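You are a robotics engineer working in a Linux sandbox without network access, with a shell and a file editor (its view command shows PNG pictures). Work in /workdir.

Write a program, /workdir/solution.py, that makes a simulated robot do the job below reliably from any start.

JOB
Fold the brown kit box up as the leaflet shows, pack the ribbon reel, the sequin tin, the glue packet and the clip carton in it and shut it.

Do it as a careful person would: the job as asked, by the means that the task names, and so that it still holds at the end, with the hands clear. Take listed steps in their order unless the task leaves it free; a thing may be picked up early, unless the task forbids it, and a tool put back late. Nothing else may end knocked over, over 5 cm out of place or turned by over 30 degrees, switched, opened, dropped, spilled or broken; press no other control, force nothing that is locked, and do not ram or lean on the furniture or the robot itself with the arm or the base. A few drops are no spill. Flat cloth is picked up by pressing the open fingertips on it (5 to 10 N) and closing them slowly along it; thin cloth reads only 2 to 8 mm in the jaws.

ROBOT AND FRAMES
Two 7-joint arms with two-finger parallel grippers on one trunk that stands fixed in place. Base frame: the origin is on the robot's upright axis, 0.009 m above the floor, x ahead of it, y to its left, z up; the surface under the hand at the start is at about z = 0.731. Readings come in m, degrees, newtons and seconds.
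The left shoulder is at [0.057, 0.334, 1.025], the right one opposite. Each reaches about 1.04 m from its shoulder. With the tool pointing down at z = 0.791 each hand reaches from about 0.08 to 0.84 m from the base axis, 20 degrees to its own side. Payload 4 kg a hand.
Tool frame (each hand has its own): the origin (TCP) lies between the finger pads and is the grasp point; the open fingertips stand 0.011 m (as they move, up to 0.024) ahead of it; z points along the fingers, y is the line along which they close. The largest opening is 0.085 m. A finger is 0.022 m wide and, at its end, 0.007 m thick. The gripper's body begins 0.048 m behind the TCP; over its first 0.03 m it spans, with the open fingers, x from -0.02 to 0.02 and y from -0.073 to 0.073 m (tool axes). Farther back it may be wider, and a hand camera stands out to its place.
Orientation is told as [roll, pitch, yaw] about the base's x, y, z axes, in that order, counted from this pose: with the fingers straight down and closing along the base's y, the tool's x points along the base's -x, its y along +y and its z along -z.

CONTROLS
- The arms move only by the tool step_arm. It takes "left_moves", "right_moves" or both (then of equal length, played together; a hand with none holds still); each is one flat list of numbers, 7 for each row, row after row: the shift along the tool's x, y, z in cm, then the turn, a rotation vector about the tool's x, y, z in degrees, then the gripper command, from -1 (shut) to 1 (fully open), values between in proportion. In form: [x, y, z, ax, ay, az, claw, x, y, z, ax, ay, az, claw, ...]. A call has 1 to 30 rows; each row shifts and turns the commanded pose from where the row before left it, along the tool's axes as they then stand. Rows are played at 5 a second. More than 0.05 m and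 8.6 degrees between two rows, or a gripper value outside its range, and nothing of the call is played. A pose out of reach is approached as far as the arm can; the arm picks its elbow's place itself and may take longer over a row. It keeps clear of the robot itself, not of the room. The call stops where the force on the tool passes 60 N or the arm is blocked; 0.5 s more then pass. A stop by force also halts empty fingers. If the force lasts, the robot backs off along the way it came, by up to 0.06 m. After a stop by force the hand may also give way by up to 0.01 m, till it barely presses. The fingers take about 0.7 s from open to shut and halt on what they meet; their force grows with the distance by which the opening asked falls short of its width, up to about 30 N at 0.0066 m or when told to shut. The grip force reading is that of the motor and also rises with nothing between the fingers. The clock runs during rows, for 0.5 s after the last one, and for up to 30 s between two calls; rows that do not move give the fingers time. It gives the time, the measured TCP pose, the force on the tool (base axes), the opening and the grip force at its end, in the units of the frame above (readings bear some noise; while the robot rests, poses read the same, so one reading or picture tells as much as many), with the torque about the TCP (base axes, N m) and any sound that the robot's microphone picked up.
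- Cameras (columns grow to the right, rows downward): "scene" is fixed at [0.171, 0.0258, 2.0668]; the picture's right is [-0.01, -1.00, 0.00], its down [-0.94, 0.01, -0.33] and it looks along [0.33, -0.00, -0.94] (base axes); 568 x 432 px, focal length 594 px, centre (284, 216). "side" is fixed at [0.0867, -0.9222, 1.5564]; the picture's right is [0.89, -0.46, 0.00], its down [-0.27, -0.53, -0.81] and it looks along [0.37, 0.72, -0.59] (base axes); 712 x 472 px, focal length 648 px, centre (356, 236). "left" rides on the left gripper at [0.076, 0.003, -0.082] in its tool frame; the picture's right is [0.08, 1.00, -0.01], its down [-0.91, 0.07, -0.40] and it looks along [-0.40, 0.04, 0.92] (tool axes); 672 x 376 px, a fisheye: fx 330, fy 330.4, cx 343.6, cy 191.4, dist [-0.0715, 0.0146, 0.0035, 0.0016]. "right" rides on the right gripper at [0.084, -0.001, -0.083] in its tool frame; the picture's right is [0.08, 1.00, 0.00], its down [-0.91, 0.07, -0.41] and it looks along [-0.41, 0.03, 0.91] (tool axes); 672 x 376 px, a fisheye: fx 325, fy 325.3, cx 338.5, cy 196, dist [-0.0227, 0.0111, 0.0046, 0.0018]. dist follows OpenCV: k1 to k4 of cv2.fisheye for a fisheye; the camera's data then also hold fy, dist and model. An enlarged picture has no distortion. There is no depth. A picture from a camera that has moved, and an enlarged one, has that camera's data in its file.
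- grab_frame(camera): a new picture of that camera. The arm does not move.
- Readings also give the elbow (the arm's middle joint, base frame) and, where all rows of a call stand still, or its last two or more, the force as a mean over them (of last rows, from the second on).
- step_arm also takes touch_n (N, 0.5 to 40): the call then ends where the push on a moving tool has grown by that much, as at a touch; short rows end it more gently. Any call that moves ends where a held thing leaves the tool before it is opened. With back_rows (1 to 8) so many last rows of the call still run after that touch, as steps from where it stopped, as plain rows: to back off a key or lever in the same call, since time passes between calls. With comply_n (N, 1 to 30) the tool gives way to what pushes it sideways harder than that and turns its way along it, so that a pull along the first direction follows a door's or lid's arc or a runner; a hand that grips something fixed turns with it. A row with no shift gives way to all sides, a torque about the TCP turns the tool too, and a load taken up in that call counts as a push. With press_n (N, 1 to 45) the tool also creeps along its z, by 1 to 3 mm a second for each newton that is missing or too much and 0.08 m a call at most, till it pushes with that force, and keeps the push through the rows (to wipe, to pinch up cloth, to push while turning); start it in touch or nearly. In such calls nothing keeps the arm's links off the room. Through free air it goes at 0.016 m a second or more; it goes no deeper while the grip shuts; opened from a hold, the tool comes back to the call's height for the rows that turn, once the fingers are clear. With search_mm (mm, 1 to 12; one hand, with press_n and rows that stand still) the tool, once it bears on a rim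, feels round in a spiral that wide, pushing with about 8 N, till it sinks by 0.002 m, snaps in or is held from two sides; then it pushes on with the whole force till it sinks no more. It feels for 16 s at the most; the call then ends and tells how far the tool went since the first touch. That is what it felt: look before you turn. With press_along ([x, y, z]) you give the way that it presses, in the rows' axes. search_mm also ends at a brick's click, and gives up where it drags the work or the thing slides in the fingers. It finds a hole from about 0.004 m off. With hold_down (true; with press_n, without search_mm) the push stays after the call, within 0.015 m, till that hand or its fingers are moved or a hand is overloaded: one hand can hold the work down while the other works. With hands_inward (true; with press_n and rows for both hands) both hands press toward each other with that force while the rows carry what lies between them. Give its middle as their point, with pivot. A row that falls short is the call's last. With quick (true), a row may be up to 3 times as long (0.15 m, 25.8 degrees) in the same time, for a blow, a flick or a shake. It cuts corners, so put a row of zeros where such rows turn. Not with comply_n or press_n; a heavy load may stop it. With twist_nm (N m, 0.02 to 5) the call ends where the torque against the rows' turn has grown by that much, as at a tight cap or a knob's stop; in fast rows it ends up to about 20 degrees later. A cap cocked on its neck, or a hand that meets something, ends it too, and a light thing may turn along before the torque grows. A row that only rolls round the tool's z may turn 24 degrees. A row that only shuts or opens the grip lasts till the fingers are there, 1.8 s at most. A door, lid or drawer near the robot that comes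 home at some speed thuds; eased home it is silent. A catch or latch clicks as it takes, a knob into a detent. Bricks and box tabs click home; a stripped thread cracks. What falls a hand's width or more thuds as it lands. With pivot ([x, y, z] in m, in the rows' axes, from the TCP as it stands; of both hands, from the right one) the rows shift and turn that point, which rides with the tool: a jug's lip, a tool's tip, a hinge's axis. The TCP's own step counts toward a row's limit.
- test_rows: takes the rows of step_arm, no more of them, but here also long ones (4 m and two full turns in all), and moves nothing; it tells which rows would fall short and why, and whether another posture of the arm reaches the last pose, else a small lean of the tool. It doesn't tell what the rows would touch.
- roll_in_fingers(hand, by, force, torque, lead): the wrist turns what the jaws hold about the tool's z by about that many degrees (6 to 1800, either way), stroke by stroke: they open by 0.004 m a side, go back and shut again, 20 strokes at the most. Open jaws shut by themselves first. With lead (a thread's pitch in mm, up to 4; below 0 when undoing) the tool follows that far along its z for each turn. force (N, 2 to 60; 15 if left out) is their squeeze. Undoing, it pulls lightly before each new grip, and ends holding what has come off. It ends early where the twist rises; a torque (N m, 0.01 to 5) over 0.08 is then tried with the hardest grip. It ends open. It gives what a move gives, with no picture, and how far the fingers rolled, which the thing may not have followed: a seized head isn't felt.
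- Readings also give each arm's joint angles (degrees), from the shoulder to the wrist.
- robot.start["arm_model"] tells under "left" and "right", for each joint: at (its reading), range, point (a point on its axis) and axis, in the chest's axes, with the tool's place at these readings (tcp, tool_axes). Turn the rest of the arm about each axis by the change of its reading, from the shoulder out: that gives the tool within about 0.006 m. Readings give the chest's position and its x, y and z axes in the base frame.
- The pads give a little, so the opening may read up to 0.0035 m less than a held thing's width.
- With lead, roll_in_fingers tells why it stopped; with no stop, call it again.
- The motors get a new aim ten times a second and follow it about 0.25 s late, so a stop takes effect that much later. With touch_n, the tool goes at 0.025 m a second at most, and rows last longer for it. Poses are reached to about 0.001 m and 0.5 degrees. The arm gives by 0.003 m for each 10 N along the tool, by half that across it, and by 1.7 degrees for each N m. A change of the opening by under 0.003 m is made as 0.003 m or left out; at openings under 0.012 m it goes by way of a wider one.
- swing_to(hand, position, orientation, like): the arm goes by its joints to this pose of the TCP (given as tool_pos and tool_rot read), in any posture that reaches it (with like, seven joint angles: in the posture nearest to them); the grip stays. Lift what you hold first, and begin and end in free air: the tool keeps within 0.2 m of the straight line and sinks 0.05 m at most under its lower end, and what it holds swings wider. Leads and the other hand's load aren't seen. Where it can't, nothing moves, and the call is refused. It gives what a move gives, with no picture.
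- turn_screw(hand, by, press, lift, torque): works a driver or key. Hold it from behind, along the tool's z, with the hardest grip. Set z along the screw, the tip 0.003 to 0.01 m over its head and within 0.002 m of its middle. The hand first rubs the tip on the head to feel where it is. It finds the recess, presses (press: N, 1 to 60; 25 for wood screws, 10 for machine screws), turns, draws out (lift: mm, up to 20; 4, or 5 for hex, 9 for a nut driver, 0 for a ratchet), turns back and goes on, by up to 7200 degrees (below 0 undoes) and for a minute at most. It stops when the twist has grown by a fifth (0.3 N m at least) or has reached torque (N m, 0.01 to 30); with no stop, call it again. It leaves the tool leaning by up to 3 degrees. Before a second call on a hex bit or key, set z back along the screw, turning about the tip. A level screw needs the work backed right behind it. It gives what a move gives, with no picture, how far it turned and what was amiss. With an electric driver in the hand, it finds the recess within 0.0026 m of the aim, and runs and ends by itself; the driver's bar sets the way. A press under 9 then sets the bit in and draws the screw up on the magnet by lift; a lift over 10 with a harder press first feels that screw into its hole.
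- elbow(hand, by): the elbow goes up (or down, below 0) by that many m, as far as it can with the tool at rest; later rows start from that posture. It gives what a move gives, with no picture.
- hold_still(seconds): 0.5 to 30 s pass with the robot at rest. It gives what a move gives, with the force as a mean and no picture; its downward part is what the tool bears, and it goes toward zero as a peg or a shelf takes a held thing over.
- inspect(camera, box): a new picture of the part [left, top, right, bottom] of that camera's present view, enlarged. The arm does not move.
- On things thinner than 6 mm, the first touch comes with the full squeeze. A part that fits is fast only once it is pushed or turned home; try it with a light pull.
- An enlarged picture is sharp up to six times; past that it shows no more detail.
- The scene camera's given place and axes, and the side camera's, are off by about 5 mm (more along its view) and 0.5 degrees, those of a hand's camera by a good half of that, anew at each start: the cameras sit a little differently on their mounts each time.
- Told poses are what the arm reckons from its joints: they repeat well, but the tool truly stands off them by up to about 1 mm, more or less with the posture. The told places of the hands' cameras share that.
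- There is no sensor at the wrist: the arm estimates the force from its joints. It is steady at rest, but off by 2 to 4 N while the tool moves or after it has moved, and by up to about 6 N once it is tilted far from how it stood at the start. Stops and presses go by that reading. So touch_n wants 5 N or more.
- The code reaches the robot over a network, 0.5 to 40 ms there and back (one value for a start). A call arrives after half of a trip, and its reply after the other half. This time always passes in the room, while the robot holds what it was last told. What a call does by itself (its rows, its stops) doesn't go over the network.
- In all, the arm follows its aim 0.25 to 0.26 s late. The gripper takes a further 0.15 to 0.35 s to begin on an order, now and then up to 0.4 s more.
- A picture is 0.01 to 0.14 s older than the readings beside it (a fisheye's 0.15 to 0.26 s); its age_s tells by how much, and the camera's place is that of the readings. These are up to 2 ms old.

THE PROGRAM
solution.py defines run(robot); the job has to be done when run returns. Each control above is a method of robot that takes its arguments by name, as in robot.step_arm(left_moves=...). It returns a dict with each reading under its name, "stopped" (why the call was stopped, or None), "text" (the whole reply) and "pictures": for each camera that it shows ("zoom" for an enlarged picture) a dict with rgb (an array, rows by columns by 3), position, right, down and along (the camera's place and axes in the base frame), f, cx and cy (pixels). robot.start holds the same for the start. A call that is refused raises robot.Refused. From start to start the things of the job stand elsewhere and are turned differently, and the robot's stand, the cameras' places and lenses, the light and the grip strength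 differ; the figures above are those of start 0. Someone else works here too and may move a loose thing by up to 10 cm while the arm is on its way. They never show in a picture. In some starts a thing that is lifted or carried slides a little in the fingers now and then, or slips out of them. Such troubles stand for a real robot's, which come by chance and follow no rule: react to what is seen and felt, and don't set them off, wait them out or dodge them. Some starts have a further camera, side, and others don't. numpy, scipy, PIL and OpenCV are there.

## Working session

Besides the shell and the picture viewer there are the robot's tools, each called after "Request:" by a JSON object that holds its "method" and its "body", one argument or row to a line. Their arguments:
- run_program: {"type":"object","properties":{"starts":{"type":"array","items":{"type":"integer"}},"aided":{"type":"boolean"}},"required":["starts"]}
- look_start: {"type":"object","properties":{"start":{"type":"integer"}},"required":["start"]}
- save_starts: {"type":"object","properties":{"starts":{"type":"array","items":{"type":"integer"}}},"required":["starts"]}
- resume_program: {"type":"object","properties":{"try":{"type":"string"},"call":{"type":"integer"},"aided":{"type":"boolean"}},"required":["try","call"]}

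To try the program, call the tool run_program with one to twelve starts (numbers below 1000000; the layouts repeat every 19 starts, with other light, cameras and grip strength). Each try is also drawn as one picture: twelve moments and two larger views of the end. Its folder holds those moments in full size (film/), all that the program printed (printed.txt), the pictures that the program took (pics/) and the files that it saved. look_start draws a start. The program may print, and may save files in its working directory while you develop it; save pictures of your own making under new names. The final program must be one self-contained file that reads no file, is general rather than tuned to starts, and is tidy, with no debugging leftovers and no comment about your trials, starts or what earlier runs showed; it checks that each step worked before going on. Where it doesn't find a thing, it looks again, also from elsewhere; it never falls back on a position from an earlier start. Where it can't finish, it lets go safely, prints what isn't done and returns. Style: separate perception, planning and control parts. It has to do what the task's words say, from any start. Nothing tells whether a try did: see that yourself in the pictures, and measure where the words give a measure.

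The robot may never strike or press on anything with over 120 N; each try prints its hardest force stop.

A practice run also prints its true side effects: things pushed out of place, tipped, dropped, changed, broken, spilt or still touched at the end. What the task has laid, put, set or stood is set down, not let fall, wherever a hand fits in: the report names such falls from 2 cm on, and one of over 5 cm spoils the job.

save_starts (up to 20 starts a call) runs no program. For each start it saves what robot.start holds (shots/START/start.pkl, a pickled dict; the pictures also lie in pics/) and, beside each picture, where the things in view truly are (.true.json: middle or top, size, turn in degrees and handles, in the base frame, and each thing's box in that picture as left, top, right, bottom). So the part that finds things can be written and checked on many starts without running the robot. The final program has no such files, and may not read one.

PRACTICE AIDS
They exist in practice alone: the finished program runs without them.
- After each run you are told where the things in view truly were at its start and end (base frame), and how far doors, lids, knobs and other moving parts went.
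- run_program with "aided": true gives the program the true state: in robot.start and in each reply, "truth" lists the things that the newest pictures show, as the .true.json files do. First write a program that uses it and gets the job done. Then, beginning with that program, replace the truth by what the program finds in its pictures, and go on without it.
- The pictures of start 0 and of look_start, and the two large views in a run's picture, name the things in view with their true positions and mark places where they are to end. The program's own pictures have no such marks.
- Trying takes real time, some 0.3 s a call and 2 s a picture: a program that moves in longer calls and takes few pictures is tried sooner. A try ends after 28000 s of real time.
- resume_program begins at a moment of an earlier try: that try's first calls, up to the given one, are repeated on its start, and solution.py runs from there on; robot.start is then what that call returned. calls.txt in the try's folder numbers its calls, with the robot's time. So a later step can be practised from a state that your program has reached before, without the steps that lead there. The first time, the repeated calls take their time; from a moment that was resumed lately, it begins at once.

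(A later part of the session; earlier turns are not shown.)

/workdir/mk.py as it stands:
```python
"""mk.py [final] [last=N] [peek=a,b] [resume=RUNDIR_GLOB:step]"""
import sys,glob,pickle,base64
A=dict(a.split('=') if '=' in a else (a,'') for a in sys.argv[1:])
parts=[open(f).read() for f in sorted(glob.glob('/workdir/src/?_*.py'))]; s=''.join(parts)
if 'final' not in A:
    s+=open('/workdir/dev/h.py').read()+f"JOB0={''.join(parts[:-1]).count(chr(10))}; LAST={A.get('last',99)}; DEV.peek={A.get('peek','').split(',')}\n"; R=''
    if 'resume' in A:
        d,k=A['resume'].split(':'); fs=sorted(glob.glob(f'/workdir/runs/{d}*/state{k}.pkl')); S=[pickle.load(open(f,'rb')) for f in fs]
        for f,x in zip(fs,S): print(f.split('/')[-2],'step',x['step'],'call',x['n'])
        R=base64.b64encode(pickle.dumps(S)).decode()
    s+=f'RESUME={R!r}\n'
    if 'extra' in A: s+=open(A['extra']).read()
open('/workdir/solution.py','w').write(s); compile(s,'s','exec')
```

```bash
cd /workdir && ls runs | tail -3; grep -E "EAR|FAILED|SHORT" runs/083_*/log.txt | cut -c10-220
```

```text
082_start236
083_start233
083_start236
start233/log.txt:EAR far front ear -0/83/1.2 6/87/1.8 10/86/2.1 22/86/2.8 33/86/3.6 45/86/4.6 56/85/5.7 69/85/6.4 81/85/6.7 156/80/5.6 
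start233/log.txt:EAR rest 88/79/12.7
start233/log.txt:EAR near front ear -1/84/1.2 4/90/1.5 10/90/1.5 22/90/1.5 34/90/1.6 46/90/1.6 58/88/3.3 71/86/5.3 83/87/4.9 156/81/5.3 
start233/log.txt:EAR rest 87/81/11.2
start233/log.txt:EAR far back ear -0/79/1.1 152/82/4.9 
start233/log.txt:EAR rest 85/82/9.5
start233/log.txt:EAR near back ear -1/81/1.1 150/83/4.5 
start233/log.txt:EAR rest 84/82/8.5
start236/log.txt:EAR far front ear -0/83/1.2 4/88/1.6 10/88/1.8 22/88/2.4 33/88/2.8 46/87/3.7 58/86/5.0 68/86/5.5 81/86/6.0 156/79/6.0 
start236/log.txt:EAR rest 87/73/18.6
start236/log.txt:EAR near front ear -1/84/1.2 5/89/1.6 11/90/1.5 22/90/1.6 34/90/1.6 45/90/1.7 57/89/2.5 69/88/3.8 81/87/4.4 155/81/5.4 
start236/log.txt:EAR rest 87/80/11.4
start236/log.txt:EAR far back ear -0/73/0.8 152/82/4.9 
start236/log.txt:EAR rest 86/82/9.4
start236/log.txt:EAR near back ear -1/80/1.1 151/83/4.5 
start236/log.txt:EAR rest 85/82/8.9
```

```bash
cd /workdir && ls runs | tail -2 && python3 mk.py final && rm -rf old/src_084 && cp -r src old/src_084 && cp solution.py old/final_084.py && awk 'length>120' solution.py | wc -l && diff solution.py old/final_079.py; ls runs | grep -E "start(23[7-9]|24[0-24-9])$"
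```

```text
083_start233
083_start236
0
613,614c613
<     The fingertips lead and push low: a side that leant inward would drag a front ear's tip into the creases beside it.
<     A slight rise takes the ear over the base's crease and slots.
---
>     Pushing low keeps the side upright; a slight rise takes the ear over the base's crease and slots.
618d616
<     lead = 12 * (straight[1] > 0)
621c619
<         axes = tool(270 * straight[1], inward[0] * np.interp(angle, [0, 11, 50, 120], [0, -lead, -lead, 20]))
---
>         axes = tool(270 * straight[1], inward[0] * np.interp(angle, [50, 120], [0, 20]))
624c622
<         rise = np.interp(angle, [11, 70, 105, 140], [0, 4, 4, 0])
---
>         rise = np.interp(angle, [40, 80, 105, 140], [0, 4, 4, 0])
```

Request:
{"method": "run_program", "body": {
  "starts": [237,238,239,240,241,242,244,245,246,247,248,249]
}}

```text
start 237: the program ran to its end; ended at 651 s after 359 calls; force stops 0; side effects: none; picture: runs/084_start237/film.png
truly, at the start (base frame, m): brown kit box middle [0.525, 0.09, 0.736], turned 174.0 degrees; ribbon reel middle [0.485, 0.348, 0.744], turned -104.0 degrees; brown kit box inside top [0.524, 0.088, 0.738], turned 174.0 degrees; sequin tin middle [0.612, 0.324, 0.745], turned -134.0 degrees; glue packet middle [0.431, -0.283, 0.745], turned -98.0 degrees; clip carton middle [0.517, -0.34, 0.744], turned -92.0 degrees; brown kit box lid middle [0.503, -0.125, 0.736], turned to 0.0 degrees (shut 90.0, open 0.0); brown kit box lid flap middle [0.493, -0.225, 0.736], turned to 0.0 degrees (shut 90.0, open 0.0); brown kit box left lid wing middle [0.598, -0.138, 0.736], turned to 0.0 degrees (shut 90.0, open 0.0); brown kit box right lid wing middle [0.407, -0.119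, 0.736], turned to 0.0 degrees (shut 90.0, open 0.0); brown kit box back wall middle [0.513, -0.02, 0.736], turned to -0.0 degrees (shut 90.0, open 0.0); brown kit box left back ear middle [0.618, -0.03, 0.736], turned to 0.0 degrees (shut 90.0, open 0.0); brown kit box right back ear middle [0.409, -0.009, 0.736], turned to 0.0 degrees (shut 90.0, open 0.0); brown kit box inner wall middle [0.541, 0.254, 0.736], turned to 0.0 degrees (shut 90.0, open 0.0); brown kit box wall top middle [0.538, 0.228, 0.736], turned to -0.0 degrees (shut 90.0, open 0.0); brown kit box front wall middle [0.536, 0.2, 0.736], turned to -0.0 degrees (shut 90.0, open 0.0)
truly, at the end (base frame, m): brown kit box middle [0.483, 0.108, 0.736], turned -177.0 degrees; ribbon reel middle [0.448, 0.126, 0.747], turned -74.0 degrees; brown kit box inside top [0.484, 0.106, 0.738], turned -177.0 degrees; sequin tin middle [0.513, 0.13, 0.748], turned -104.0 degrees; glue packet middle [0.457, 0.064, 0.748], turned -87.0 degrees; clip carton middle [0.517, 0.065, 0.747], turned -87.0 degrees; brown kit box wall top middle [0.479, 0.191, 0.784], turned to 92.1 degrees (shut 90.0, open 0.0); brown kit box front wall middle [0.479, 0.194, 0.761], turned to 89.4 degrees (shut 90.0, open 0.0); brown kit box inner wall middle [0.479, 0.187, 0.76], turned to 87.1 degrees (shut 90.0, open 0.0); brown kit box lid flap middle [0.48, 0.183, 0.758], turned to 84.9 degrees (shut 90.0, open 0.0); brown kit box left front ear middle [0.531, 0.194, 0.761], turned to 89.6 degrees (shut 90.0, open 0.0); brown kit box right front ear middle [0.427, 0.188, 0.761], turned to 89.6 degrees (shut 90.0, open 0.0); brown kit box lid middle [0.484, 0.1, 0.781], turned to 94.8 degrees (shut 90.0, open 0.0); brown kit box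 left side middle [0.565, 0.112, 0.761], turned to 89.6 degrees (shut 90.0, open 0.0); brown kit box left lid wing middle [0.558, 0.107, 0.763], turned to 97.9 degrees (shut 90.0, open 0.0); brown kit box right lid wing middle [0.41, 0.099, 0.763], turned to 98.9 degrees (shut 90.0, open 0.0)
truly, parts that move: brown kit box lid turns from 90 (shut) to 0 (open) degrees: 0 at the start, 0 to 94.8 on the way, 94.8 at the end; brown kit box lid flap turns from 90 (shut) to 0 (open) degrees: 0 at the start, 0 to 108.9 on the way, 84.9 at the end; brown kit box left lid wing turns from 90 (shut) to 0 (open) degrees: 0 at the start, 0 to 165.5 on the way, 97.9 at the end; brown kit box right lid wing turns from 90 (shut) to 0 (open) degrees: 0 at the start, 0 to 167.3 on the way, 98.9 at the end; brown kit box back wall turns from 90 (shut) to 0 (open) degrees: -0 at the start, -0.1 to 90.5 on the way, 87.6 at the end; brown kit box left back ear turns from 90 (shut) to 0 (open) degrees: 0 at the start, -10.8 to 152.5 on the way, 89.4 at the end; brown kit box right back ear turns from 90 (shut) to 0 (open) degrees: 0 at the start, -9.4 to 151.5 on the way, 89.4 at the end; brown kit box inner wall turns from 90 (shut) to 0 (open) degrees: 0 at the start, 0 to 120 on the way, 87.1 at the end
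The box is folded, packed and shut.

start 238: the program ran to its end; ended at 610 s after 349 calls; force stops 0; side effects: none; picture: runs/084_start238/film.png
truly, at the start (base frame, m): brown kit box middle [0.458, 0.04, 0.735], turned -169.0 degrees; ribbon reel middle [0.376, 0.302, 0.742], turned -94.0 degrees; brown kit box inside top [0.459, 0.039, 0.737], turned -169.0 degrees; sequin tin middle [0.474, 0.297, 0.744], turned -74.0 degrees; glue packet middle [0.438, -0.36, 0.744], turned -56.0 degrees; clip carton middle [0.518, -0.384, 0.742], turned -125.0 degrees; brown kit box lid middle [0.498, -0.172, 0.735], turned to 0.0 degrees (shut 90.0, open 0.0); brown kit box lid flap middle [0.517, -0.271, 0.735], turned to 0.0 degrees (shut 90.0, open 0.0); brown kit box right lid wing middle [0.405, -0.193, 0.735], turned to 0.0 degrees (shut 90.0, open 0.0); brown kit box left lid wing middle [0.593, -0.158, 0.735], turned to 0.0 degrees (shut 90.0, open 0.0); brown kit box left front ear middle [0.541, 0.17, 0.735], turned to -0.0 degrees (shut 90.0, open 0.0); brown kit box inner wall middle [0.428, 0.203, 0.735], turned to 0.0 degrees (shut 90.0, open 0.0); brown kit box wall top middle [0.433, 0.176, 0.735], turned to -0.0 degrees (shut 90.0, open 0.0); brown kit box front wall middle [0.438, 0.149, 0.735], turned to -0.0 degrees (shut 90.0, open 0.0); brown kit box back wall middle [0.479, -0.068, 0.735], turned to -0.0 degrees (shut 90.0, open 0.0); brown kit box right back ear middle [0.375, -0.087, 0.735], turned to 0.0 degrees (shut 90.0, open 0.0)
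truly, at the end (base frame, m): brown kit box middle [0.422, 0.036, 0.735], turned -167.0 degrees; ribbon reel middle [0.384, 0.049, 0.745], turned -64.0 degrees; brown kit box inside top [0.423, 0.035, 0.737], turned -167.0 degrees; sequin tin middle [0.447, 0.063, 0.747], turned -45.0 degrees; glue packet middle [0.403, -0.011, 0.747], turned -77.0 degrees; clip carton middle [0.461, 0.002, 0.745], turned -76.0 degrees; brown kit box wall top middle [0.403, 0.118, 0.783], turned to 89.5 degrees (shut 90.0, open 0.0); brown kit box front wall middle [0.402, 0.121, 0.759], turned to 89.4 degrees (shut 90.0, open 0.0); brown kit box inner wall middle [0.404, 0.114, 0.76], turned to 89.6 degrees (shut 90.0, open 0.0); brown kit box lid flap middle [0.405, 0.109, 0.757], turned to 84.9 degrees (shut 90.0, open 0.0); brown kit box left front ear middle [0.454, 0.13, 0.759], turned to 89.6 degrees (shut 90.0, open 0.0); brown kit box right front ear middle [0.352, 0.105, 0.759], turned to 89.6 degrees (shut 90.0, open 0.0); brown kit box lid middle [0.424, 0.029, 0.78], turned to 94.8 degrees (shut 90.0, open 0.0); brown kit box left side middle [0.502, 0.055, 0.759], turned to 89.6 degrees (shut 90.0, open 0.0); brown kit box right side middle [0.343, 0.018, 0.759], turned to 89.6 degrees (shut 90.0, open 0.0); brown kit box right lid wing middle [0.351, 0.015, 0.761], turned to 97.9 degrees (shut 90.0, open 0.0)
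truly, parts that move: brown kit box lid turns from 90 (shut) to 0 (open) degrees: 0 at the start, 0 to 94.8 on the way, 94.8 at the end; brown kit box lid flap turns from 90 (shut) to 0 (open) degrees: 0 at the start, 0 to 108.5 on the way, 84.9 at the end; brown kit box right lid wing turns from 90 (shut) to 0 (open) degrees: 0 at the start, 0 to 165.6 on the way, 97.9 at the end; brown kit box left lid wing turns from 90 (shut) to 0 (open) degrees: 0 at the start, 0 to 165.5 on the way, 97.7 at the end; brown kit box left front ear turns from 90 (shut) to 0 (open) degrees: -0 at the start, -10.5 to 154.5 on the way, 89.6 at the end; brown kit box inner wall turns from 90 (shut) to 0 (open) degrees: 0 at the start, 0 to 120.1 on the way, 89.6 at the end; brown kit box wall top turns from 90 (shut) to 0 (open) degrees: -0 at the start, -0 to 90.6 on the way, 89.5 at the end; brown kit box front wall turns from 90 (shut) to 0 (open) degrees: -0 at the start, -0.1 to 91.9 on the way, 89.4 at the end
The box is folded, packed and shut.

start 239: the program ran to its end; ended at 638 s after 377 calls; force stops 0; side effects: none; picture: runs/084_start239/film.png
truly, at the start (base frame, m): brown kit box middle [0.513, 0.107, 0.736], turned -178.0 degrees; ribbon reel middle [0.486, 0.347, 0.744], turned -60.0 degrees; brown kit box inside top [0.513, 0.105, 0.738], turned -178.0 degrees; sequin tin middle [0.589, 0.344, 0.744], turned -87.0 degrees; glue packet middle [0.527, -0.273, 0.745], turned -79.0 degrees; clip carton middle [0.693, -0.331, 0.744], turned -130.0 degrees; brown kit box lid flap middle [0.525, -0.21, 0.736], turned to 0.0 degrees (shut 90.0, open 0.0); brown kit box lid middle [0.521, -0.109, 0.736], turned to 0.0 degrees (shut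 90.0, open 0.0); brown kit box right lid wing middle [0.426, -0.116, 0.736], turned to 0.0 degrees (shut 90.0, open 0.0); brown kit box left lid wing middle [0.617, -0.108, 0.736], turned to 0.0 degrees (shut 90.0, open 0.0); brown kit box inner wall middle [0.506, 0.272, 0.736], turned to 0.0 degrees (shut 90.0, open 0.0); brown kit box wall top middle [0.507, 0.245, 0.736], turned to -0.0 degrees (shut 90.0, open 0.0); brown kit box front wall middle [0.509, 0.218, 0.736], turned to -0.0 degrees (shut 90.0, open 0.0); brown kit box right front ear middle [0.403, 0.215, 0.736], turned to -0.0 degrees (shut 90.0, open 0.0); brown kit box back wall middle [0.517, -0.004, 0.736], turned to -0.0 degrees (shut 90.0, open 0.0); brown kit box right back ear middle [0.412, -0.007, 0.736], turned to 0.0 degrees (shut 90.0, open 0.0)
truly, at the end (base frame, m): brown kit box middle [0.506, 0.111, 0.736], turned -170.0 degrees; ribbon reel middle [0.469, 0.127, 0.747], turned -31.0 degrees; brown kit box inside top [0.506, 0.11, 0.738], turned -170.0 degrees; sequin tin middle [0.533, 0.138, 0.747], turned -57.0 degrees; glue packet middle [0.483, 0.065, 0.748], turned -80.0 degrees; clip carton middle [0.544, 0.076, 0.747], turned -80.0 degrees; brown kit box wall top middle [0.492, 0.194, 0.784], turned to 92.1 degrees (shut 90.0, open 0.0); brown kit box front wall middle [0.492, 0.197, 0.76], turned to 89.4 degrees (shut 90.0, open 0.0); brown kit box inner wall middle [0.493, 0.19, 0.76], turned to 87.0 degrees (shut 90.0, open 0.0); brown kit box lid flap middle [0.494, 0.186, 0.758], turned to 85.0 degrees (shut 90.0, open 0.0); brown kit box right front ear middle [0.44, 0.185, 0.76], turned to 89.6 degrees (shut 90.0, open 0.0); brown kit box left front ear middle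 [0.544, 0.202, 0.76], turned to 89.6 degrees (shut 90.0, open 0.0); brown kit box lid middle [0.507, 0.105, 0.781], turned to 94.7 degrees (shut 90.0, open 0.0); brown kit box right side middle [0.426, 0.098, 0.76], turned to 89.6 degrees (shut 90.0, open 0.0); brown kit box right lid wing middle [0.433, 0.094, 0.762], turned to 96.8 degrees (shut 90.0, open 0.0); brown kit box left lid wing middle [0.58, 0.119, 0.762], turned to 98.3 degrees (shut 90.0, open 0.0)
truly, parts that move: brown kit box lid flap turns from 90 (shut) to 0 (open) degrees: 0 at the start, 0 to 110.1 on the way, 85 at the end; brown kit box lid turns from 90 (shut) to 0 (open) degrees: 0 at the start, 0 to 94.7 on the way, 94.7 at the end; brown kit box right lid wing turns from 90 (shut) to 0 (open) degrees: 0 at the start, 0 to 163.7 on the way, 96.8 at the end; brown kit box left lid wing turns from 90 (shut) to 0 (open) degrees: 0 at the start, 0 to 166 on the way, 98.3 at the end; brown kit box inner wall turns from 90 (shut) to 0 (open) degrees: 0 at the start, 0 to 117.7 on the way, 87 at the end; brown kit box wall top turns from 90 (shut) to 0 (open) degrees: -0 at the start, -0 to 93.2 on the way, 92.1 at the end; brown kit box front wall turns from 90 (shut) to 0 (open) degrees: -0 at the start, -0.1 to 91.1 on the way, 89.4 at the end; brown kit box right front ear turns from 90 (shut) to 0 (open) degrees: -0 at the start, -12.6 to 153.6 on the way, 89.6 at the end
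The box is folded, packed and shut.

start 240: the program ran to its end; ended at 621 s after 350 calls; force stops 0; side effects: none; picture: runs/084_start240/film.png
truly, at the start (base frame, m): brown kit box middle [0.586, 0.027, 0.732], turned -179.0 degrees; ribbon reel middle [0.523, 0.307, 0.739], turned -99.0 degrees; brown kit box inside top [0.586, 0.025, 0.734], turned -179.0 degrees; sequin tin middle [0.608, 0.289, 0.74], turned -94.0 degrees; glue packet middle [0.522, -0.372, 0.741], turned -75.0 degrees; clip carton middle [0.608, -0.402, 0.74], turned -85.0 degrees; brown kit box right lid wing middle [0.496, -0.195, 0.732], turned to 0.0 degrees (shut 90.0, open 0.0); brown kit box lid flap middle [0.593, -0.29, 0.732], turned to 0.0 degrees (shut 90.0, open 0.0); brown kit box lid middle [0.591, -0.189, 0.732], turned to 0.0 degrees (shut 90.0, open 0.0); brown kit box right front ear middle [0.478, 0.137, 0.732], turned to -0.0 degrees (shut 90.0, open 0.0); brown kit box inner wall middle [0.583, 0.192, 0.732], turned to 0.0 degrees (shut 90.0, open 0.0); brown kit box wall top middle [0.583, 0.165, 0.732], turned to -0.0 degrees (shut 90.0, open 0.0); brown kit box right back ear middle [0.483, -0.086, 0.732], turned to 0.0 degrees (shut 90.0, open 0.0); brown kit box front wall middle [0.584, 0.138, 0.732], turned to -0.0 degrees (shut 90.0, open 0.0); brown kit box back wall middle [0.589, -0.084, 0.732], turned to -0.0 degrees (shut 90.0, open 0.0); brown kit box left lid wing middle [0.687, -0.19, 0.732], turned to 0.0 degrees (shut 90.0, open 0.0)
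truly, at the end (base frame, m): brown kit box middle [0.526, 0.034, 0.732], turned -170.0 degrees; brown kit box inside top [0.526, 0.033, 0.734], turned -170.0 degrees; sequin tin middle [0.553, 0.06, 0.743], turned -63.0 degrees; glue packet middle [0.503, -0.013, 0.744], turned -81.0 degrees; clip carton middle [0.564, -0.003, 0.743], turned -80.0 degrees; brown kit box wall top middle [0.512, 0.117, 0.78], turned to 91.6 degrees (shut 90.0, open 0.0); brown kit box front wall middle [0.511, 0.12, 0.756], turned to 89.4 degrees (shut 90.0, open 0.0); brown kit box inner wall middle [0.513, 0.113, 0.756], turned to 87.6 degrees (shut 90.0, open 0.0); brown kit box lid flap middle [0.513, 0.108, 0.754], turned to 84.9 degrees (shut 90.0, open 0.0); brown kit box left front ear middle [0.564, 0.125, 0.756], turned to 89.6 degrees (shut 90.0, open 0.0); brown kit box right front ear middle [0.46, 0.108, 0.756], turned to 89.6 degrees (shut 90.0, open 0.0); brown kit box lid middle [0.527, 0.027, 0.777], turned to 94.7 degrees (shut 90.0, open 0.0); brown kit box left lid wing middle [0.6, 0.042, 0.758], turned to 98.9 degrees (shut 90.0, open 0.0); brown kit box left side middle [0.607, 0.048, 0.756], turned to 89.6 degrees (shut 90.0, open 0.0); brown kit box right side middle [0.446, 0.021, 0.756], turned to 89.6 degrees (shut 90.0, open 0.0); brown kit box right lid wing middle [0.453, 0.017, 0.758], turned to 97.0 degrees (shut 90.0, open 0.0)
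truly, parts that move: brown kit box right lid wing turns from 90 (shut) to 0 (open) degrees: 0 at the start, 0 to 164 on the way, 97 at the end; brown kit box lid flap turns from 90 (shut) to 0 (open) degrees: 0 at the start, 0 to 110 on the way, 84.9 at the end; brown kit box lid turns from 90 (shut) to 0 (open) degrees: 0 at the start, -0.1 to 94.7 on the way, 94.7 at the end; brown kit box right front ear turns from 90 (shut) to 0 (open) degrees: -0 at the start, -9.3 to 156.3 on the way, 89.6 at the end; brown kit box inner wall turns from 90 (shut) to 0 (open) degrees: 0 at the start, 0 to 117.8 on the way, 87.6 at the end; brown kit box wall top turns from 90 (shut) to 0 (open) degrees: -0 at the start, -0 to 92.7 on the way, 91.6 at the end; brown kit box right back ear turns from 90 (shut) to 0 (open) degrees: 0 at the start, -9.3 to 151.7 on the way, 89.4 at the end; brown kit box front wall turns from 90 (shut) to 0 (open) degrees: -0 at the start, -0.1 to 91.2 on the way, 89.4 at the end
The box is folded, packed and shut.

start 241: the program ran to its end; ended at 687 s after 401 calls; force stops 0; side effects: none; picture: runs/084_start241/film.png
truly, at the start (base frame, m): brown kit box middle [0.373, -0.049, 0.748], turned 175.0 degrees; ribbon reel middle [0.38, 0.196, 0.756], turned -91.0 degrees; brown kit box inside top [0.373, -0.05, 0.749], turned 175.0 degrees; sequin tin middle [0.483, 0.193, 0.756], turned -134.0 degrees; glue packet middle [0.317, -0.467, 0.756], turned -84.0 degrees; clip carton middle [0.434, -0.461, 0.755], turned -71.0 degrees; brown kit box left front ear middle [0.487, 0.055, 0.748], turned to -0.0 degrees (shut 90.0, open 0.0); brown kit box front wall middle [0.382, 0.062, 0.748], turned to -0.0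 degrees (shut 90.0, open 0.0); brown kit box wall top middle [0.384, 0.089, 0.748], turned to -0.0 degrees (shut 90.0, open 0.0); brown kit box inner wall middle [0.386, 0.116, 0.748], turned to 0.0 degrees (shut 90.0, open 0.0); brown kit box left side middle [0.478, -0.057, 0.748], turned to 0.0 degrees (shut 90.0, open 0.0); brown kit box lid flap middle [0.347, -0.365, 0.748], turned to 0.0 degrees (shut 90.0, open 0.0); brown kit box right front ear middle [0.277, 0.072, 0.748], turned to -0.0 degrees (shut 90.0, open 0.0); white t-shirt middle [0.594, -0.68, 0.785], its own corners (two of the hem, then the upper outer ends) [[0.6, -0.618, 0.752], [0.598, -0.681, 0.752], [0.497, -0.71, 0.752], [0.676, -0.638, 0.752]], the middle of its top edge [0.583, -0.77, 0.754], 19% lying open; brown kit box left lid wing middle [0.45, -0.275, 0.748], turned to 0.0 degrees (shut 90.0, open 0.0); brown kit box right side middle [0.267, -0.04, 0.748], turned to 0.0 degrees (shut 90.0, open 0.0)
truly, at the end (base frame, m): brown kit box middle [0.464, 0.069, 0.748], turned 165.0 degrees; ribbon reel middle [0.437, 0.098, 0.759], turned -61.0 degrees; brown kit box inside top [0.463, 0.068, 0.749], turned 165.0 degrees; sequin tin middle [0.5, 0.081, 0.759], turned -42.0 degrees; glue packet middle [0.426, 0.035, 0.759], turned -106.0 degrees; clip carton middle [0.481, 0.013, 0.758], turned 74.0 degrees; brown kit box wall top middle [0.486, 0.15, 0.796], turned to 91.0 degrees (shut 90.0, open 0.0); brown kit box front wall middle [0.487, 0.153, 0.772], turned to 89.4 degrees (shut 90.0, open 0.0); brown kit box inner wall middle [0.485, 0.146, 0.772], turned to 88.2 degrees (shut 90.0, open 0.0); brown kit box lid flap middle [0.484, 0.142, 0.77], turned to 85.4 degrees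 (shut 90.0, open 0.0); brown kit box right front ear middle [0.435, 0.164, 0.772], turned to 89.6 degrees (shut 90.0, open 0.0); brown kit box left front ear middle [0.537, 0.136, 0.772], turned to 89.6 degrees (shut 90.0, open 0.0); brown kit box lid middle [0.462, 0.063, 0.793], turned to 94.3 degrees (shut 90.0, open 0.0); tumbler middle [0.5, 0.422, 0.792], turned -113.0 degrees; brown kit box right lid wing middle [0.391, 0.085, 0.774], turned to 97.4 degrees (shut 90.0, open 0.0); brown kit box right side middle [0.385, 0.091, 0.772], turned to 89.6 degrees (shut 90.0, open 0.0)
truly, parts that move: brown kit box left front ear turns from 90 (shut) to 0 (open) degrees: -0 at the start, -8.8 to 155.7 on the way, 89.6 at the end; brown kit box front wall turns from 90 (shut) to 0 (open) degrees: -0 at the start, -0.1 to 91.5 on the way, 89.4 at the end; brown kit box wall top turns from 90 (shut) to 0 (open) degrees: -0 at the start, -0.2 to 92.1 on the way, 91 at the end; brown kit box inner wall turns from 90 (shut) to 0 (open) degrees: 0 at the start, 0 to 117.5 on the way, 88.2 at the end; brown kit box left side turns from 90 (shut) to 0 (open) degrees: 0 at the start, 0 to 138.8 on the way, 89.6 at the end; brown kit box lid flap turns from 90 (shut) to 0 (open) degrees: 0 at the start, 0 to 105.8 on the way, 85.4 at the end; brown kit box right front ear turns from 90 (shut) to 0 (open) degrees: -0 at the start, -13.4 to 153.3 on the way, 89.6 at the end; brown kit box left lid wing turns from 90 (shut) to 0 (open) degrees: 0 at the start, 0 to 166.2 on the way, 98.2 at the end
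The glue packet slipped out of the fingers.
The box is folded, packed and shut.

start 242: the program ran to its end; ended at 631 s after 358 calls; force stops 0; side effects: none; picture: runs/084_start242/film.png
truly, at the start (base frame, m): brown kit box middle [0.609, 0.018, 0.734], turned -178.0 degrees; ribbon reel middle [0.469, 0.292, 0.741], turned -111.0 degrees; brown kit box inside top [0.609, 0.016, 0.736], turned -178.0 degrees; sequin tin middle [0.599, 0.257, 0.742], turned -81.0 degrees; glue packet middle [0.537, -0.398, 0.742], turned -99.0 degrees; clip carton middle [0.656, -0.409, 0.742], turned -111.0 degrees; brown kit box right front ear middle [0.5, 0.127, 0.734], turned to -0.0 degrees (shut 90.0, open 0.0); brown kit box inner wall middle [0.604, 0.183, 0.734], turned to 0.0 degrees (shut 90.0, open 0.0); brown kit box wall top middle [0.604, 0.156, 0.734], turned to -0.0 degrees (shut 90.0, open 0.0); brown kit box front wall middle [0.605, 0.129, 0.734], turned to -0.0 degrees (shut 90.0, open 0.0); brown kit box lid flap middle [0.618, -0.299, 0.734], turned to 0.0 degrees (shut 90.0, open 0.0); brown kit box right side middle [0.503, 0.015, 0.734], turned to 0.0 degrees (shut 90.0, open 0.0); brown kit box right lid wing middle [0.52, -0.204, 0.734], turned to 0.0 degrees (shut 90.0, open 0.0); brown kit box lid middle [0.615, -0.198, 0.734], turned to 0.0 degrees (shut 90.0, open 0.0); brown kit box left front ear middle [0.711, 0.134, 0.734], turned to -0.0 degrees (shut 90.0, open 0.0); brown kit box left lid wing middle [0.711, -0.198, 0.734], turned to 0.0 degrees (shut 90.0, open 0.0)
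truly, at the end (base frame, m): brown kit box middle [0.528, -0.003, 0.734], turned -167.0 degrees; ribbon reel middle [0.492, 0.01, 0.744], turned -81.0 degrees; brown kit box inside top [0.529, -0.005, 0.736], turned -167.0 degrees; sequin tin middle [0.553, 0.024, 0.745], turned -51.0 degrees; glue packet middle [0.51, -0.053, 0.745], turned -77.0 degrees; clip carton middle [0.568, -0.039, 0.745], turned -76.0 degrees; brown kit box wall top middle [0.509, 0.078, 0.782], turned to 90.3 degrees (shut 90.0, open 0.0); brown kit box front wall middle [0.508, 0.081, 0.758], turned to 89.4 degrees (shut 90.0, open 0.0); brown kit box inner wall middle [0.51, 0.074, 0.758], turned to 88.9 degrees (shut 90.0, open 0.0); brown kit box lid flap middle [0.511, 0.07, 0.756], turned to 84.9 degrees (shut 90.0, open 0.0); brown kit box left front ear middle [0.56, 0.09, 0.758], turned to 89.6 degrees (shut 90.0, open 0.0); brown kit box right front ear middle [0.458, 0.066, 0.758], turned to 89.6 degrees (shut 90.0, open 0.0); brown kit box lid middle [0.53, -0.01, 0.779], turned to 94.8 degrees (shut 90.0, open 0.0); brown kit box left side middle [0.608, 0.016, 0.758], turned to 89.6 degrees (shut 90.0, open 0.0); brown kit box left lid wing middle [0.602, 0.01, 0.76], turned to 97.4 degrees (shut 90.0, open 0.0); brown kit box right lid wing middle [0.457, -0.025, 0.76], turned to 98.3 degrees (shut 90.0, open 0.0)
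truly, parts that move: brown kit box right front ear turns from 90 (shut) to 0 (open) degrees: -0 at the start, -10.6 to 153.3 on the way, 89.6 at the end; brown kit box inner wall turns from 90 (shut) to 0 (open) degrees: 0 at the start, 0 to 119.6 on the way, 88.9 at the end; brown kit box wall top turns from 90 (shut) to 0 (open) degrees: -0 at the start, -0 to 91.5 on the way, 90.3 at the end; brown kit box front wall turns from 90 (shut) to 0 (open) degrees: -0 at the start, -0.1 to 92.1 on the way, 89.4 at the end; brown kit box lid flap turns from 90 (shut) to 0 (open) degrees: 0 at the start, 0 to 109.4 on the way, 84.9 at the end; brown kit box right side turns from 90 (shut) to 0 (open) degrees: 0 at the start, 0 to 139.6 on the way, 89.6 at the end; brown kit box right lid wing turns from 90 (shut) to 0 (open) degrees: 0 at the start, 0 to 166.1 on the way, 98.3 at the end; brown kit box lid turns from 90 (shut) to 0 (open) degrees: 0 at the start, -0.1 to 94.8 on the way, 94.8 at the end
The box is folded, packed and shut.

start 244: the program ran to its end; ended at 640 s after 359 calls; force stops 0; side effects: none; picture: runs/084_start244/film.png
truly, at the start (base frame, m): brown kit box middle [0.54, 0.069, 0.738], turned -167.0 degrees; ribbon reel middle [0.492, 0.365, 0.745], turned -100.0 degrees; brown kit box inside top [0.541, 0.067, 0.739], turned -167.0 degrees; sequin tin middle [0.595, 0.346, 0.747], turned -110.0 degrees; glue packet middle [0.557, -0.316, 0.747], turned -103.0 degrees; clip carton middle [0.718, -0.345, 0.746], turned -118.0 degrees; brown kit box right lid wing middle [0.497, -0.166, 0.738], turned to 0.0 degrees (shut 90.0, open 0.0); brown kit box lid middle [0.59, -0.141, 0.738], turned to 0.0 degrees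 (shut 90.0, open 0.0); brown kit box lid flap middle [0.613, -0.24, 0.738], turned to 0.0 degrees (shut 90.0, open 0.0); brown kit box inner wall middle [0.502, 0.23, 0.738], turned to 0.0 degrees (shut 90.0, open 0.0); brown kit box right back ear middle [0.463, -0.062, 0.738], turned to 0.0 degrees (shut 90.0, open 0.0); brown kit box wall top middle [0.508, 0.204, 0.738], turned to -0.0 degrees (shut 90.0, open 0.0); brown kit box front wall middle [0.515, 0.177, 0.738], turned to -0.0 degrees (shut 90.0, open 0.0); brown kit box back wall middle [0.565, -0.039, 0.738], turned to -0.0 degrees (shut 90.0, open 0.0); brown kit box right front ear middle [0.412, 0.154, 0.738], turned to -0.0 degrees (shut 90.0, open 0.0); brown kit box left lid wing middle [0.683, -0.123, 0.738], turned to 0.0 degrees (shut 90.0, open 0.0)
truly, at the end (base frame, m): brown kit box middle [0.497, 0.11, 0.738], turned -169.0 degrees; ribbon reel middle [0.461, 0.123, 0.748], turned -70.0 degrees; brown kit box inside top [0.498, 0.108, 0.739], turned -169.0 degrees; sequin tin middle [0.524, 0.134, 0.75], turned -80.0 degrees; glue packet middle [0.476, 0.064, 0.75], turned -79.0 degrees; brown kit box wall top middle [0.481, 0.192, 0.786], turned to 91.7 degrees (shut 90.0, open 0.0); brown kit box front wall middle [0.481, 0.195, 0.762], turned to 89.4 degrees (shut 90.0, open 0.0); brown kit box inner wall middle [0.482, 0.188, 0.762], turned to 87.4 degrees (shut 90.0, open 0.0); brown kit box lid flap middle [0.483, 0.184, 0.76], turned to 85.1 degrees (shut 90.0, open 0.0); brown kit box left front ear middle [0.533, 0.202, 0.762], turned to 89.6 degrees (shut 90.0, open 0.0); brown kit box right front ear middle [0.43, 0.182, 0.762], turned to 89.6 degrees (shut 90.0, open 0.0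); brown kit box lid middle [0.499, 0.103, 0.783], turned to 94.6 degrees (shut 90.0, open 0.0); brown kit box right lid wing middle [0.426, 0.092, 0.764], turned to 99.8 degrees (shut 90.0, open 0.0); brown kit box left side middle [0.577, 0.126, 0.762], turned to 89.6 degrees (shut 90.0, open 0.0); brown kit box right side middle [0.417, 0.095, 0.762], turned to 89.6 degrees (shut 90.0, open 0.0); brown kit box left lid wing middle [0.572, 0.12, 0.764], turned to 96.9 degrees (shut 90.0, open 0.0)
truly, parts that move: brown kit box right lid wing turns from 90 (shut) to 0 (open) degrees: 0 at the start, 0 to 168.5 on the way, 99.8 at the end; brown kit box lid turns from 90 (shut) to 0 (open) degrees: 0 at the start, 0 to 94.6 on the way, 94.6 at the end; brown kit box lid flap turns from 90 (shut) to 0 (open) degrees: 0 at the start, 0 to 109.7 on the way, 85.1 at the end; brown kit box inner wall turns from 90 (shut) to 0 (open) degrees: 0 at the start, 0 to 120.1 on the way, 87.4 at the end; brown kit box right back ear turns from 90 (shut) to 0 (open) degrees: 0 at the start, -10.3 to 151.1 on the way, 89.4 at the end; brown kit box wall top turns from 90 (shut) to 0 (open) degrees: -0 at the start, -0.2 to 93.1 on the way, 91.7 at the end; brown kit box front wall turns from 90 (shut) to 0 (open) degrees: -0 at the start, -0.1 to 91.7 on the way, 89.4 at the end; brown kit box back wall turns from 90 (shut) to 0 (open) degrees: -0 at the start, -0.1 to 90.5 on the way, 87.7 at the end
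The box is folded, packed and shut.

start 245: the program ran to its end; ended at 524 s after 321 calls; force stops 0; side effects: none; picture: runs/084_start245/film.png
truly, at the start (base frame, m): brown kit box middle [0.443, 0.017, 0.743], turned 167.0 degrees; ribbon reel middle [0.374, 0.291, 0.751], turned -83.0 degrees; brown kit box inside top [0.443, 0.015, 0.745], turned 167.0 degrees; sequin tin middle [0.505, 0.226, 0.752], turned -45.0 degrees; glue packet middle [0.392, -0.389, 0.751], turned -73.0 degrees; clip carton middle [0.492, -0.356, 0.75], turned -74.0 degrees; brown kit box left lid wing middle [0.488, -0.218, 0.743], turned to 0.0 degrees (shut 90.0, open 0.0); brown kit box left back ear middle [0.522, -0.114, 0.743], turned to 0.0 degrees (shut 90.0, open 0.0); brown kit box lid middle [0.396, -0.194, 0.743], turned to 0.0 degrees (shut 90.0, open 0.0); brown kit box inner wall middle [0.48, 0.178, 0.743], turned to 0.0 degrees (shut 90.0, open 0.0); brown kit box back wall middle [0.419, -0.091, 0.743], turned to -0.0 degrees (shut 90.0, open 0.0); brown kit box wall top middle [0.474, 0.152, 0.743], turned to -0.0 degrees (shut 90.0, open 0.0); brown kit box lid flap middle [0.373, -0.293, 0.743], turned to 0.0 degrees (shut 90.0, open 0.0); brown kit box front wall middle [0.468, 0.125, 0.743], turned to -0.0 degrees (shut 90.0, open 0.0); brown kit box left front ear middle [0.571, 0.103, 0.743], turned to -0.0 degrees (shut 90.0, open 0.0); brown kit box right front ear middle [0.365, 0.15, 0.743], turned to -0.0 degrees (shut 90.0, open 0.0)
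truly, at the end (base frame, m): brown kit box middle [0.464, 0.058, 0.743], turned 176.0 degrees; ribbon reel middle [0.432, 0.082, 0.754], turned -53.0 degrees; brown kit box inside top [0.464, 0.056, 0.745], turned 176.0 degrees; sequin tin middle [0.496, 0.075, 0.755], turned -15.0 degrees; glue packet middle [0.392, -0.389, 0.751], turned -73.0 degrees; clip carton middle [0.492, -0.356, 0.75], turned -74.0 degrees; brown kit box wall top middle [0.47, 0.141, 0.791], turned to 91.9 degrees (shut 90.0, open 0.0); brown kit box front wall middle [0.47, 0.144, 0.768], turned to 89.4 degrees (shut 90.0, open 0.0); brown kit box inner wall middle [0.469, 0.137, 0.768], turned to 87.3 degrees (shut 90.0, open 0.0); brown kit box right front ear middle [0.417, 0.145, 0.768], turned to 89.6 degrees (shut 90.0, open 0.0); brown kit box left front ear middle [0.522, 0.137, 0.768], turned to 89.6 degrees (shut 90.0, open 0.0); brown kit box lid flap middle [0.447, -0.187, 0.897], turned to 62.6 degrees (shut 90.0, open 0.0); brown kit box right side middle [0.382, 0.063, 0.768], turned to 89.6 degrees (shut 90.0, open 0.0); brown kit box left side middle [0.545, 0.052, 0.768], turned to 89.6 degrees (shut 90.0, open 0.0); flag middle [0.679, 0.501, 0.761], its own corners [[0.656, 0.423, 0.747], [0.618, 0.517, 0.743], [0.618, 0.583, 0.743], [0.777, 0.474, 0.744]], 36% lying open; brown kit box lid middle [0.451, -0.128, 0.826], turned to -0.2 degrees (shut 90.0, open 0.0)
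truly, parts that move: brown kit box left lid wing turns from 90 (shut) to 0 (open) degrees: 0 at the start, 0 to 164.6 on the way, 97.5 at the end; brown kit box left back ear turns from 90 (shut) to 0 (open) degrees: 0 at the start, -8.8 to 151.3 on the way, 85.5 at the end; brown kit box lid turns from 90 (shut) to 0 (open) degrees: 0 at the start, -0.4 to 11.4 on the way, -0.2 at the end; brown kit box inner wall turns from 90 (shut) to 0 (open) degrees: 0 at the start, 0 to 117.2 on the way, 87.3 at the end; brown kit box back wall turns from 90 (shut) to 0 (open) degrees: -0 at the start, -1.3 to 90.5 on the way, 39.6 at the end; brown kit box wall top turns from 90 (shut) to 0 (open) degrees: -0 at the start, -0.2 to 92.7 on the way, 91.9 at the end; brown kit box lid flap turns from 90 (shut) to 0 (open) degrees: 0 at the start, 0 to 107.6 on the way, 62.6 at the end; brown kit box front wall turns from 90 (shut) to 0 (open) degrees: -0 at the start, -0.1 to 92 on the way, 89.4 at the end
Could not pack the things: a path could not be followed.
Could not pack the things: a path could not be followed.
Could not pack the things: a path could not be followed.
Not done: pack the things, shut the lid.

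start 246: the program ran to its end; ended at 654 s after 377 calls; force stops 0; side effects: none; picture: runs/084_start246/film.png
truly, at the start (base frame, m): brown kit box middle [0.434, 0.099, 0.744], turned 130.0 degrees; ribbon reel middle [0.403, 0.329, 0.751], turned -93.0 degrees; brown kit box inside top [0.433, 0.098, 0.745], turned 130.0 degrees; sequin tin middle [0.537, 0.41, 0.753], turned -107.0 degrees; glue packet middle [0.438, -0.278, 0.752], turned -66.0 degrees; clip carton middle [0.544, -0.301, 0.751], turned -97.0 degrees; brown kit box right front ear middle [0.453, 0.252, 0.744], turned to 0.0 degrees (shut 90.0, open 0.0); brown kit box wall top middle [0.54, 0.188, 0.744], turned to -0.0 degrees (shut 90.0, open 0.0); brown kit box front wall middle [0.519, 0.17, 0.744], turned to -0.0 degrees (shut 90.0, open 0.0); brown kit box inner wall middle [0.561, 0.205, 0.744], turned to 0.0 degrees (shut 90.0, open 0.0); brown kit box right side middle [0.367, 0.18, 0.744], turned to 0.0 degrees (shut 90.0, open 0.0); brown kit box left front ear middle [0.588, 0.09, 0.744], turned to -0.0 degrees (shut 90.0, open 0.0); white t-shirt middle [0.732, -0.494, 0.781], its own corners (two of the hem, then the upper outer ends) [[0.731, -0.432, 0.748], [0.736, -0.496, 0.748], [0.639, -0.536, 0.747], [0.809, -0.444, 0.748]], the middle of its top edge [0.731, -0.585, 0.75], 19% lying open; brown kit box left side middle [0.502, 0.018, 0.744], turned to -0.0 degrees (shut 90.0, open 0.0); brown kit box right back ear middle [0.282, 0.109, 0.744], turned to 0.0 degrees (shut 90.0, open 0.0); laundry tray middle [0.727, -0.494, 0.771], turned -89.0 degrees
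truly, at the end (base frame, m): brown kit box middle [0.467, 0.149, 0.744], turned 178.0 degrees; ribbon reel middle [0.434, 0.169, 0.754], turned -64.0 degrees; brown kit box inside top [0.467, 0.147, 0.745], turned 178.0 degrees; sequin tin middle [0.499, 0.166, 0.756], turned -78.0 degrees; glue packet middle [0.437, 0.108, 0.755], turned -92.0 degrees; clip carton middle [0.496, 0.106, 0.754], turned -92.0 degrees; brown kit box wall top middle [0.47, 0.233, 0.792], turned to 91.4 degrees (shut 90.0, open 0.0); brown kit box front wall middle [0.47, 0.236, 0.768], turned to 89.4 degrees (shut 90.0, open 0.0); brown kit box inner wall middle [0.469, 0.229, 0.768], turned to 87.7 degrees (shut 90.0, open 0.0); brown kit box lid flap middle [0.469, 0.224, 0.766], turned to 84.9 degrees (shut 90.0, open 0.0); brown kit box right front ear middle [0.417, 0.234, 0.768], turned to 89.6 degrees (shut 90.0, open 0.0); brown kit box left front ear middle [0.522, 0.231, 0.768], turned to 89.6 degrees (shut 90.0, open 0.0); brown kit box lid middle [0.467, 0.142, 0.788], turned to 94.8 degrees (shut 90.0, open 0.0); brown kit box right lid wing middle [0.393, 0.147, 0.77], turned to 99.0 degrees (shut 90.0, open 0.0); brown kit box right side middle [0.385, 0.152, 0.768], turned to 89.6 degrees (shut 90.0, open 0.0); brown kit box left side middle [0.548, 0.146, 0.768], turned to 89.6 degrees (shut 90.0, open 0.0)
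truly, parts that move: brown kit box right front ear turns from 90 (shut) to 0 (open) degrees: 0 at the start, -13.3 to 155.2 on the way, 89.6 at the end; brown kit box wall top turns from 90 (shut) to 0 (open) degrees: -0 at the start, -0 to 92.5 on the way, 91.4 at the end; brown kit box front wall turns from 90 (shut) to 0 (open) degrees: -0 at the start, -0.1 to 90.7 on the way, 89.4 at the end; brown kit box inner wall turns from 90 (shut) to 0 (open) degrees: 0 at the start, 0 to 117.9 on the way, 87.7 at the end; brown kit box right side turns from 90 (shut) to 0 (open) degrees: 0 at the start, 0 to 140.9 on the way, 89.6 at the end; brown kit box left front ear turns from 90 (shut) to 0 (open) degrees: -0 at the start, -11.3 to 154.7 on the way, 89.6 at the end; brown kit box left side turns from 90 (shut) to 0 (open) degrees: -0 at the start, -0 to 139.9 on the way, 89.6 at the end; brown kit box right back ear turns from 90 (shut) to 0 (open) degrees: 0 at the start, -13.3 to 149 on the way, 89.4 at the end
The box is folded, packed and shut.

start 247: the program ran to its end; ended at 623 s after 340 calls; force stops 0; side effects: none; picture: runs/084_start247/film.png
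truly, at the start (base frame, m): brown kit box middle [0.594, 0.102, 0.732], turned 177.0 degrees; ribbon reel middle [0.512, 0.345, 0.74], turned -66.0 degrees; brown kit box inside top [0.594, 0.1, 0.734], turned 177.0 degrees; sequin tin middle [0.617, 0.333, 0.74], turned -93.0 degrees; glue packet middle [0.485, -0.352, 0.74], turned -113.0 degrees; clip carton middle [0.649, -0.341, 0.739], turned -75.0 degrees; brown kit box lid flap middle [0.58, -0.215, 0.732], turned to 0.0 degrees (shut 90.0, open 0.0); brown kit box right lid wing middle [0.489, -0.113, 0.732], turned to 0.0 degrees (shut 90.0, open 0.0); brown kit box lid middle [0.585, -0.114, 0.732], turned to 0.0 degrees (shut 90.0, open 0.0); brown kit box right front ear middle [0.494, 0.219, 0.732], turned to -0.0 degrees (shut 90.0, open 0.0); brown kit box inner wall middle [0.602, 0.267, 0.732], turned to 0.0 degrees (shut 90.0, open 0.0); brown kit box wall top middle [0.6, 0.24, 0.732], turned to -0.0 degrees (shut 90.0, open 0.0); brown kit box front wall middle [0.599, 0.213, 0.732], turned to -0.0 degrees (shut 90.0, open 0.0); brown kit box left lid wing middle [0.68, -0.121, 0.732], turned to 0.0 degrees (shut 90.0, open 0.0); brown kit box right back ear middle [0.484, -0.003, 0.732], turned to 0.0 degrees (shut 90.0, open 0.0); brown kit box right side middle [0.489, 0.107, 0.732], turned to 0.0 degrees (shut 90.0, open 0.0)
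truly, at the end (base frame, m): brown kit box middle [0.552, 0.057, 0.732], turned -178.0 degrees; ribbon reel middle [0.518, 0.076, 0.743], turned -36.0 degrees; brown kit box inside top [0.552, 0.055, 0.734], turned -178.0 degrees; sequin tin middle [0.582, 0.079, 0.743], turned -62.0 degrees; glue packet middle [0.525, 0.012, 0.743], turned -88.0 degrees; clip carton middle [0.585, 0.014, 0.742], turned -88.0 degrees; brown kit box wall top middle [0.549, 0.14, 0.78], turned to 92.0 degrees (shut 90.0, open 0.0); brown kit box front wall middle [0.549, 0.144, 0.756], turned to 89.4 degrees (shut 90.0, open 0.0); brown kit box inner wall middle [0.549, 0.137, 0.756], turned to 87.1 degrees (shut 90.0, open 0.0); brown kit box lid flap middle [0.549, 0.132, 0.754], turned to 84.9 degrees (shut 90.0, open 0.0); brown kit box right front ear middle [0.496, 0.138, 0.756], turned to 89.6 degrees (shut 90.0, open 0.0); brown kit box left front ear middle [0.601, 0.142, 0.756], turned to 89.6 degrees (shut 90.0, open 0.0); brown kit box lid middle [0.553, 0.05, 0.777], turned to 94.8 degrees (shut 90.0, open 0.0); brown kit box right side middle [0.471, 0.054, 0.756], turned to 89.6 degrees (shut 90.0, open 0.0); brown kit box left lid wing middle [0.626, 0.055, 0.758], turned to 99.1 degrees (shut 90.0, open 0.0); brown kit box right lid wing middle [0.478, 0.049, 0.758], turned to 97.4 degrees (shut 90.0, open 0.0)
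truly, parts that move: brown kit box lid flap turns from 90 (shut) to 0 (open) degrees: 0 at the start, 0 to 109.6 on the way, 84.9 at the end; brown kit box right lid wing turns from 90 (shut) to 0 (open) degrees: 0 at the start, 0 to 164.7 on the way, 97.4 at the end; brown kit box lid turns from 90 (shut) to 0 (open) degrees: 0 at the start, -0.1 to 94.8 on the way, 94.8 at the end; brown kit box right front ear turns from 90 (shut) to 0 (open) degrees: -0 at the start, -11.4 to 154 on the way, 89.6 at the end; brown kit box inner wall turns from 90 (shut) to 0 (open) degrees: 0 at the start, 0 to 120.5 on the way, 87.1 at the end; brown kit box wall top turns from 90 (shut) to 0 (open) degrees: -0 at the start, -0.2 to 93.3 on the way, 92 at the end; brown kit box front wall turns from 90 (shut) to 0 (open) degrees: -0 at the start, -0.1 to 91.8 on the way, 89.4 at the end; brown kit box left lid wing turns from 90 (shut) to 0 (open) degrees: 0 at the start, 0 to 167.7 on the way, 99.1 at the end
The box is folded, packed and shut.

start 248: the program ran to its end; ended at 608 s after 341 calls; force stops 0; side effects: none; picture: runs/084_start248/film.png
truly, at the start (base frame, m): brown kit box middle [0.425, 0.105, 0.735], turned 156.0 degrees; ribbon reel middle [0.437, 0.363, 0.742], turned -88.0 degrees; brown kit box inside top [0.424, 0.103, 0.736], turned 156.0 degrees; sequin tin middle [0.529, 0.384, 0.744], turned -91.0 degrees; glue packet middle [0.398, -0.291, 0.744], turned -116.0 degrees; clip carton middle [0.497, -0.324, 0.743], turned -125.0 degrees; brown kit box inner wall middle [0.491, 0.256, 0.735], turned to 0.0 degrees (shut 90.0, open 0.0); brown kit box wall top middle [0.48, 0.232, 0.735], turned to -0.0 degrees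 (shut 90.0, open 0.0); brown kit box front wall middle [0.469, 0.206, 0.735], turned to -0.0 degrees (shut 90.0, open 0.0); brown kit box left front ear middle [0.567, 0.166, 0.735], turned to -0.0 degrees (shut 90.0, open 0.0); brown kit box right front ear middle [0.373, 0.25, 0.735], turned to -0.0 degrees (shut 90.0, open 0.0); brown kit box left lid wing middle [0.425, -0.134, 0.735], turned to 0.0 degrees (shut 90.0, open 0.0); brown kit box left back ear middle [0.477, -0.038, 0.735], turned to 0.0 degrees (shut 90.0, open 0.0); brown kit box lid middle [0.338, -0.093, 0.735], turned to -0.0 degrees (shut 90.0, open 0.0); box leaflet middle [0.752, 0.096, 0.866], turned -104.0 degrees; brown kit box left side middle [0.522, 0.063, 0.735], turned to -0.0 degrees (shut 90.0, open 0.0)
truly, at the end (base frame, m): brown kit box middle [0.463, 0.135, 0.735], turned 170.0 degrees; ribbon reel middle [0.434, 0.16, 0.745], turned -58.0 degrees; brown kit box inside top [0.463, 0.133, 0.736], turned 170.0 degrees; sequin tin middle [0.497, 0.15, 0.747], turned -61.0 degrees; glue packet middle [0.427, 0.098, 0.747], turned -101.0 degrees; clip carton middle [0.487, 0.087, 0.746], turned -100.0 degrees; brown kit box wall top middle [0.478, 0.217, 0.783], turned to 91.0 degrees (shut 90.0, open 0.0); brown kit box front wall middle [0.478, 0.221, 0.759], turned to 89.4 degrees (shut 90.0, open 0.0); brown kit box inner wall middle [0.477, 0.214, 0.759], turned to 88.2 degrees (shut 90.0, open 0.0); brown kit box lid flap middle [0.476, 0.21, 0.757], turned to 86.6 degrees (shut 90.0, open 0.0); brown kit box left front ear middle [0.529, 0.208, 0.759], turned to 89.6 degrees (shut 90.0, open 0.0); brown kit box right front ear middle [0.426, 0.226, 0.759], turned to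 89.6 degrees (shut 90.0, open 0.0); brown kit box lid middle [0.462, 0.129, 0.78], turned to 93.3 degrees (shut 90.0, open 0.0); brown kit box left lid wing middle [0.537, 0.119, 0.761], turned to 96.3 degrees (shut 90.0, open 0.0); brown kit box right lid wing middle [0.389, 0.145, 0.761], turned to 97.9 degrees (shut 90.0, open 0.0); brown kit box left side middle [0.544, 0.121, 0.759], turned to 89.5 degrees (shut 90.0, open 0.0)
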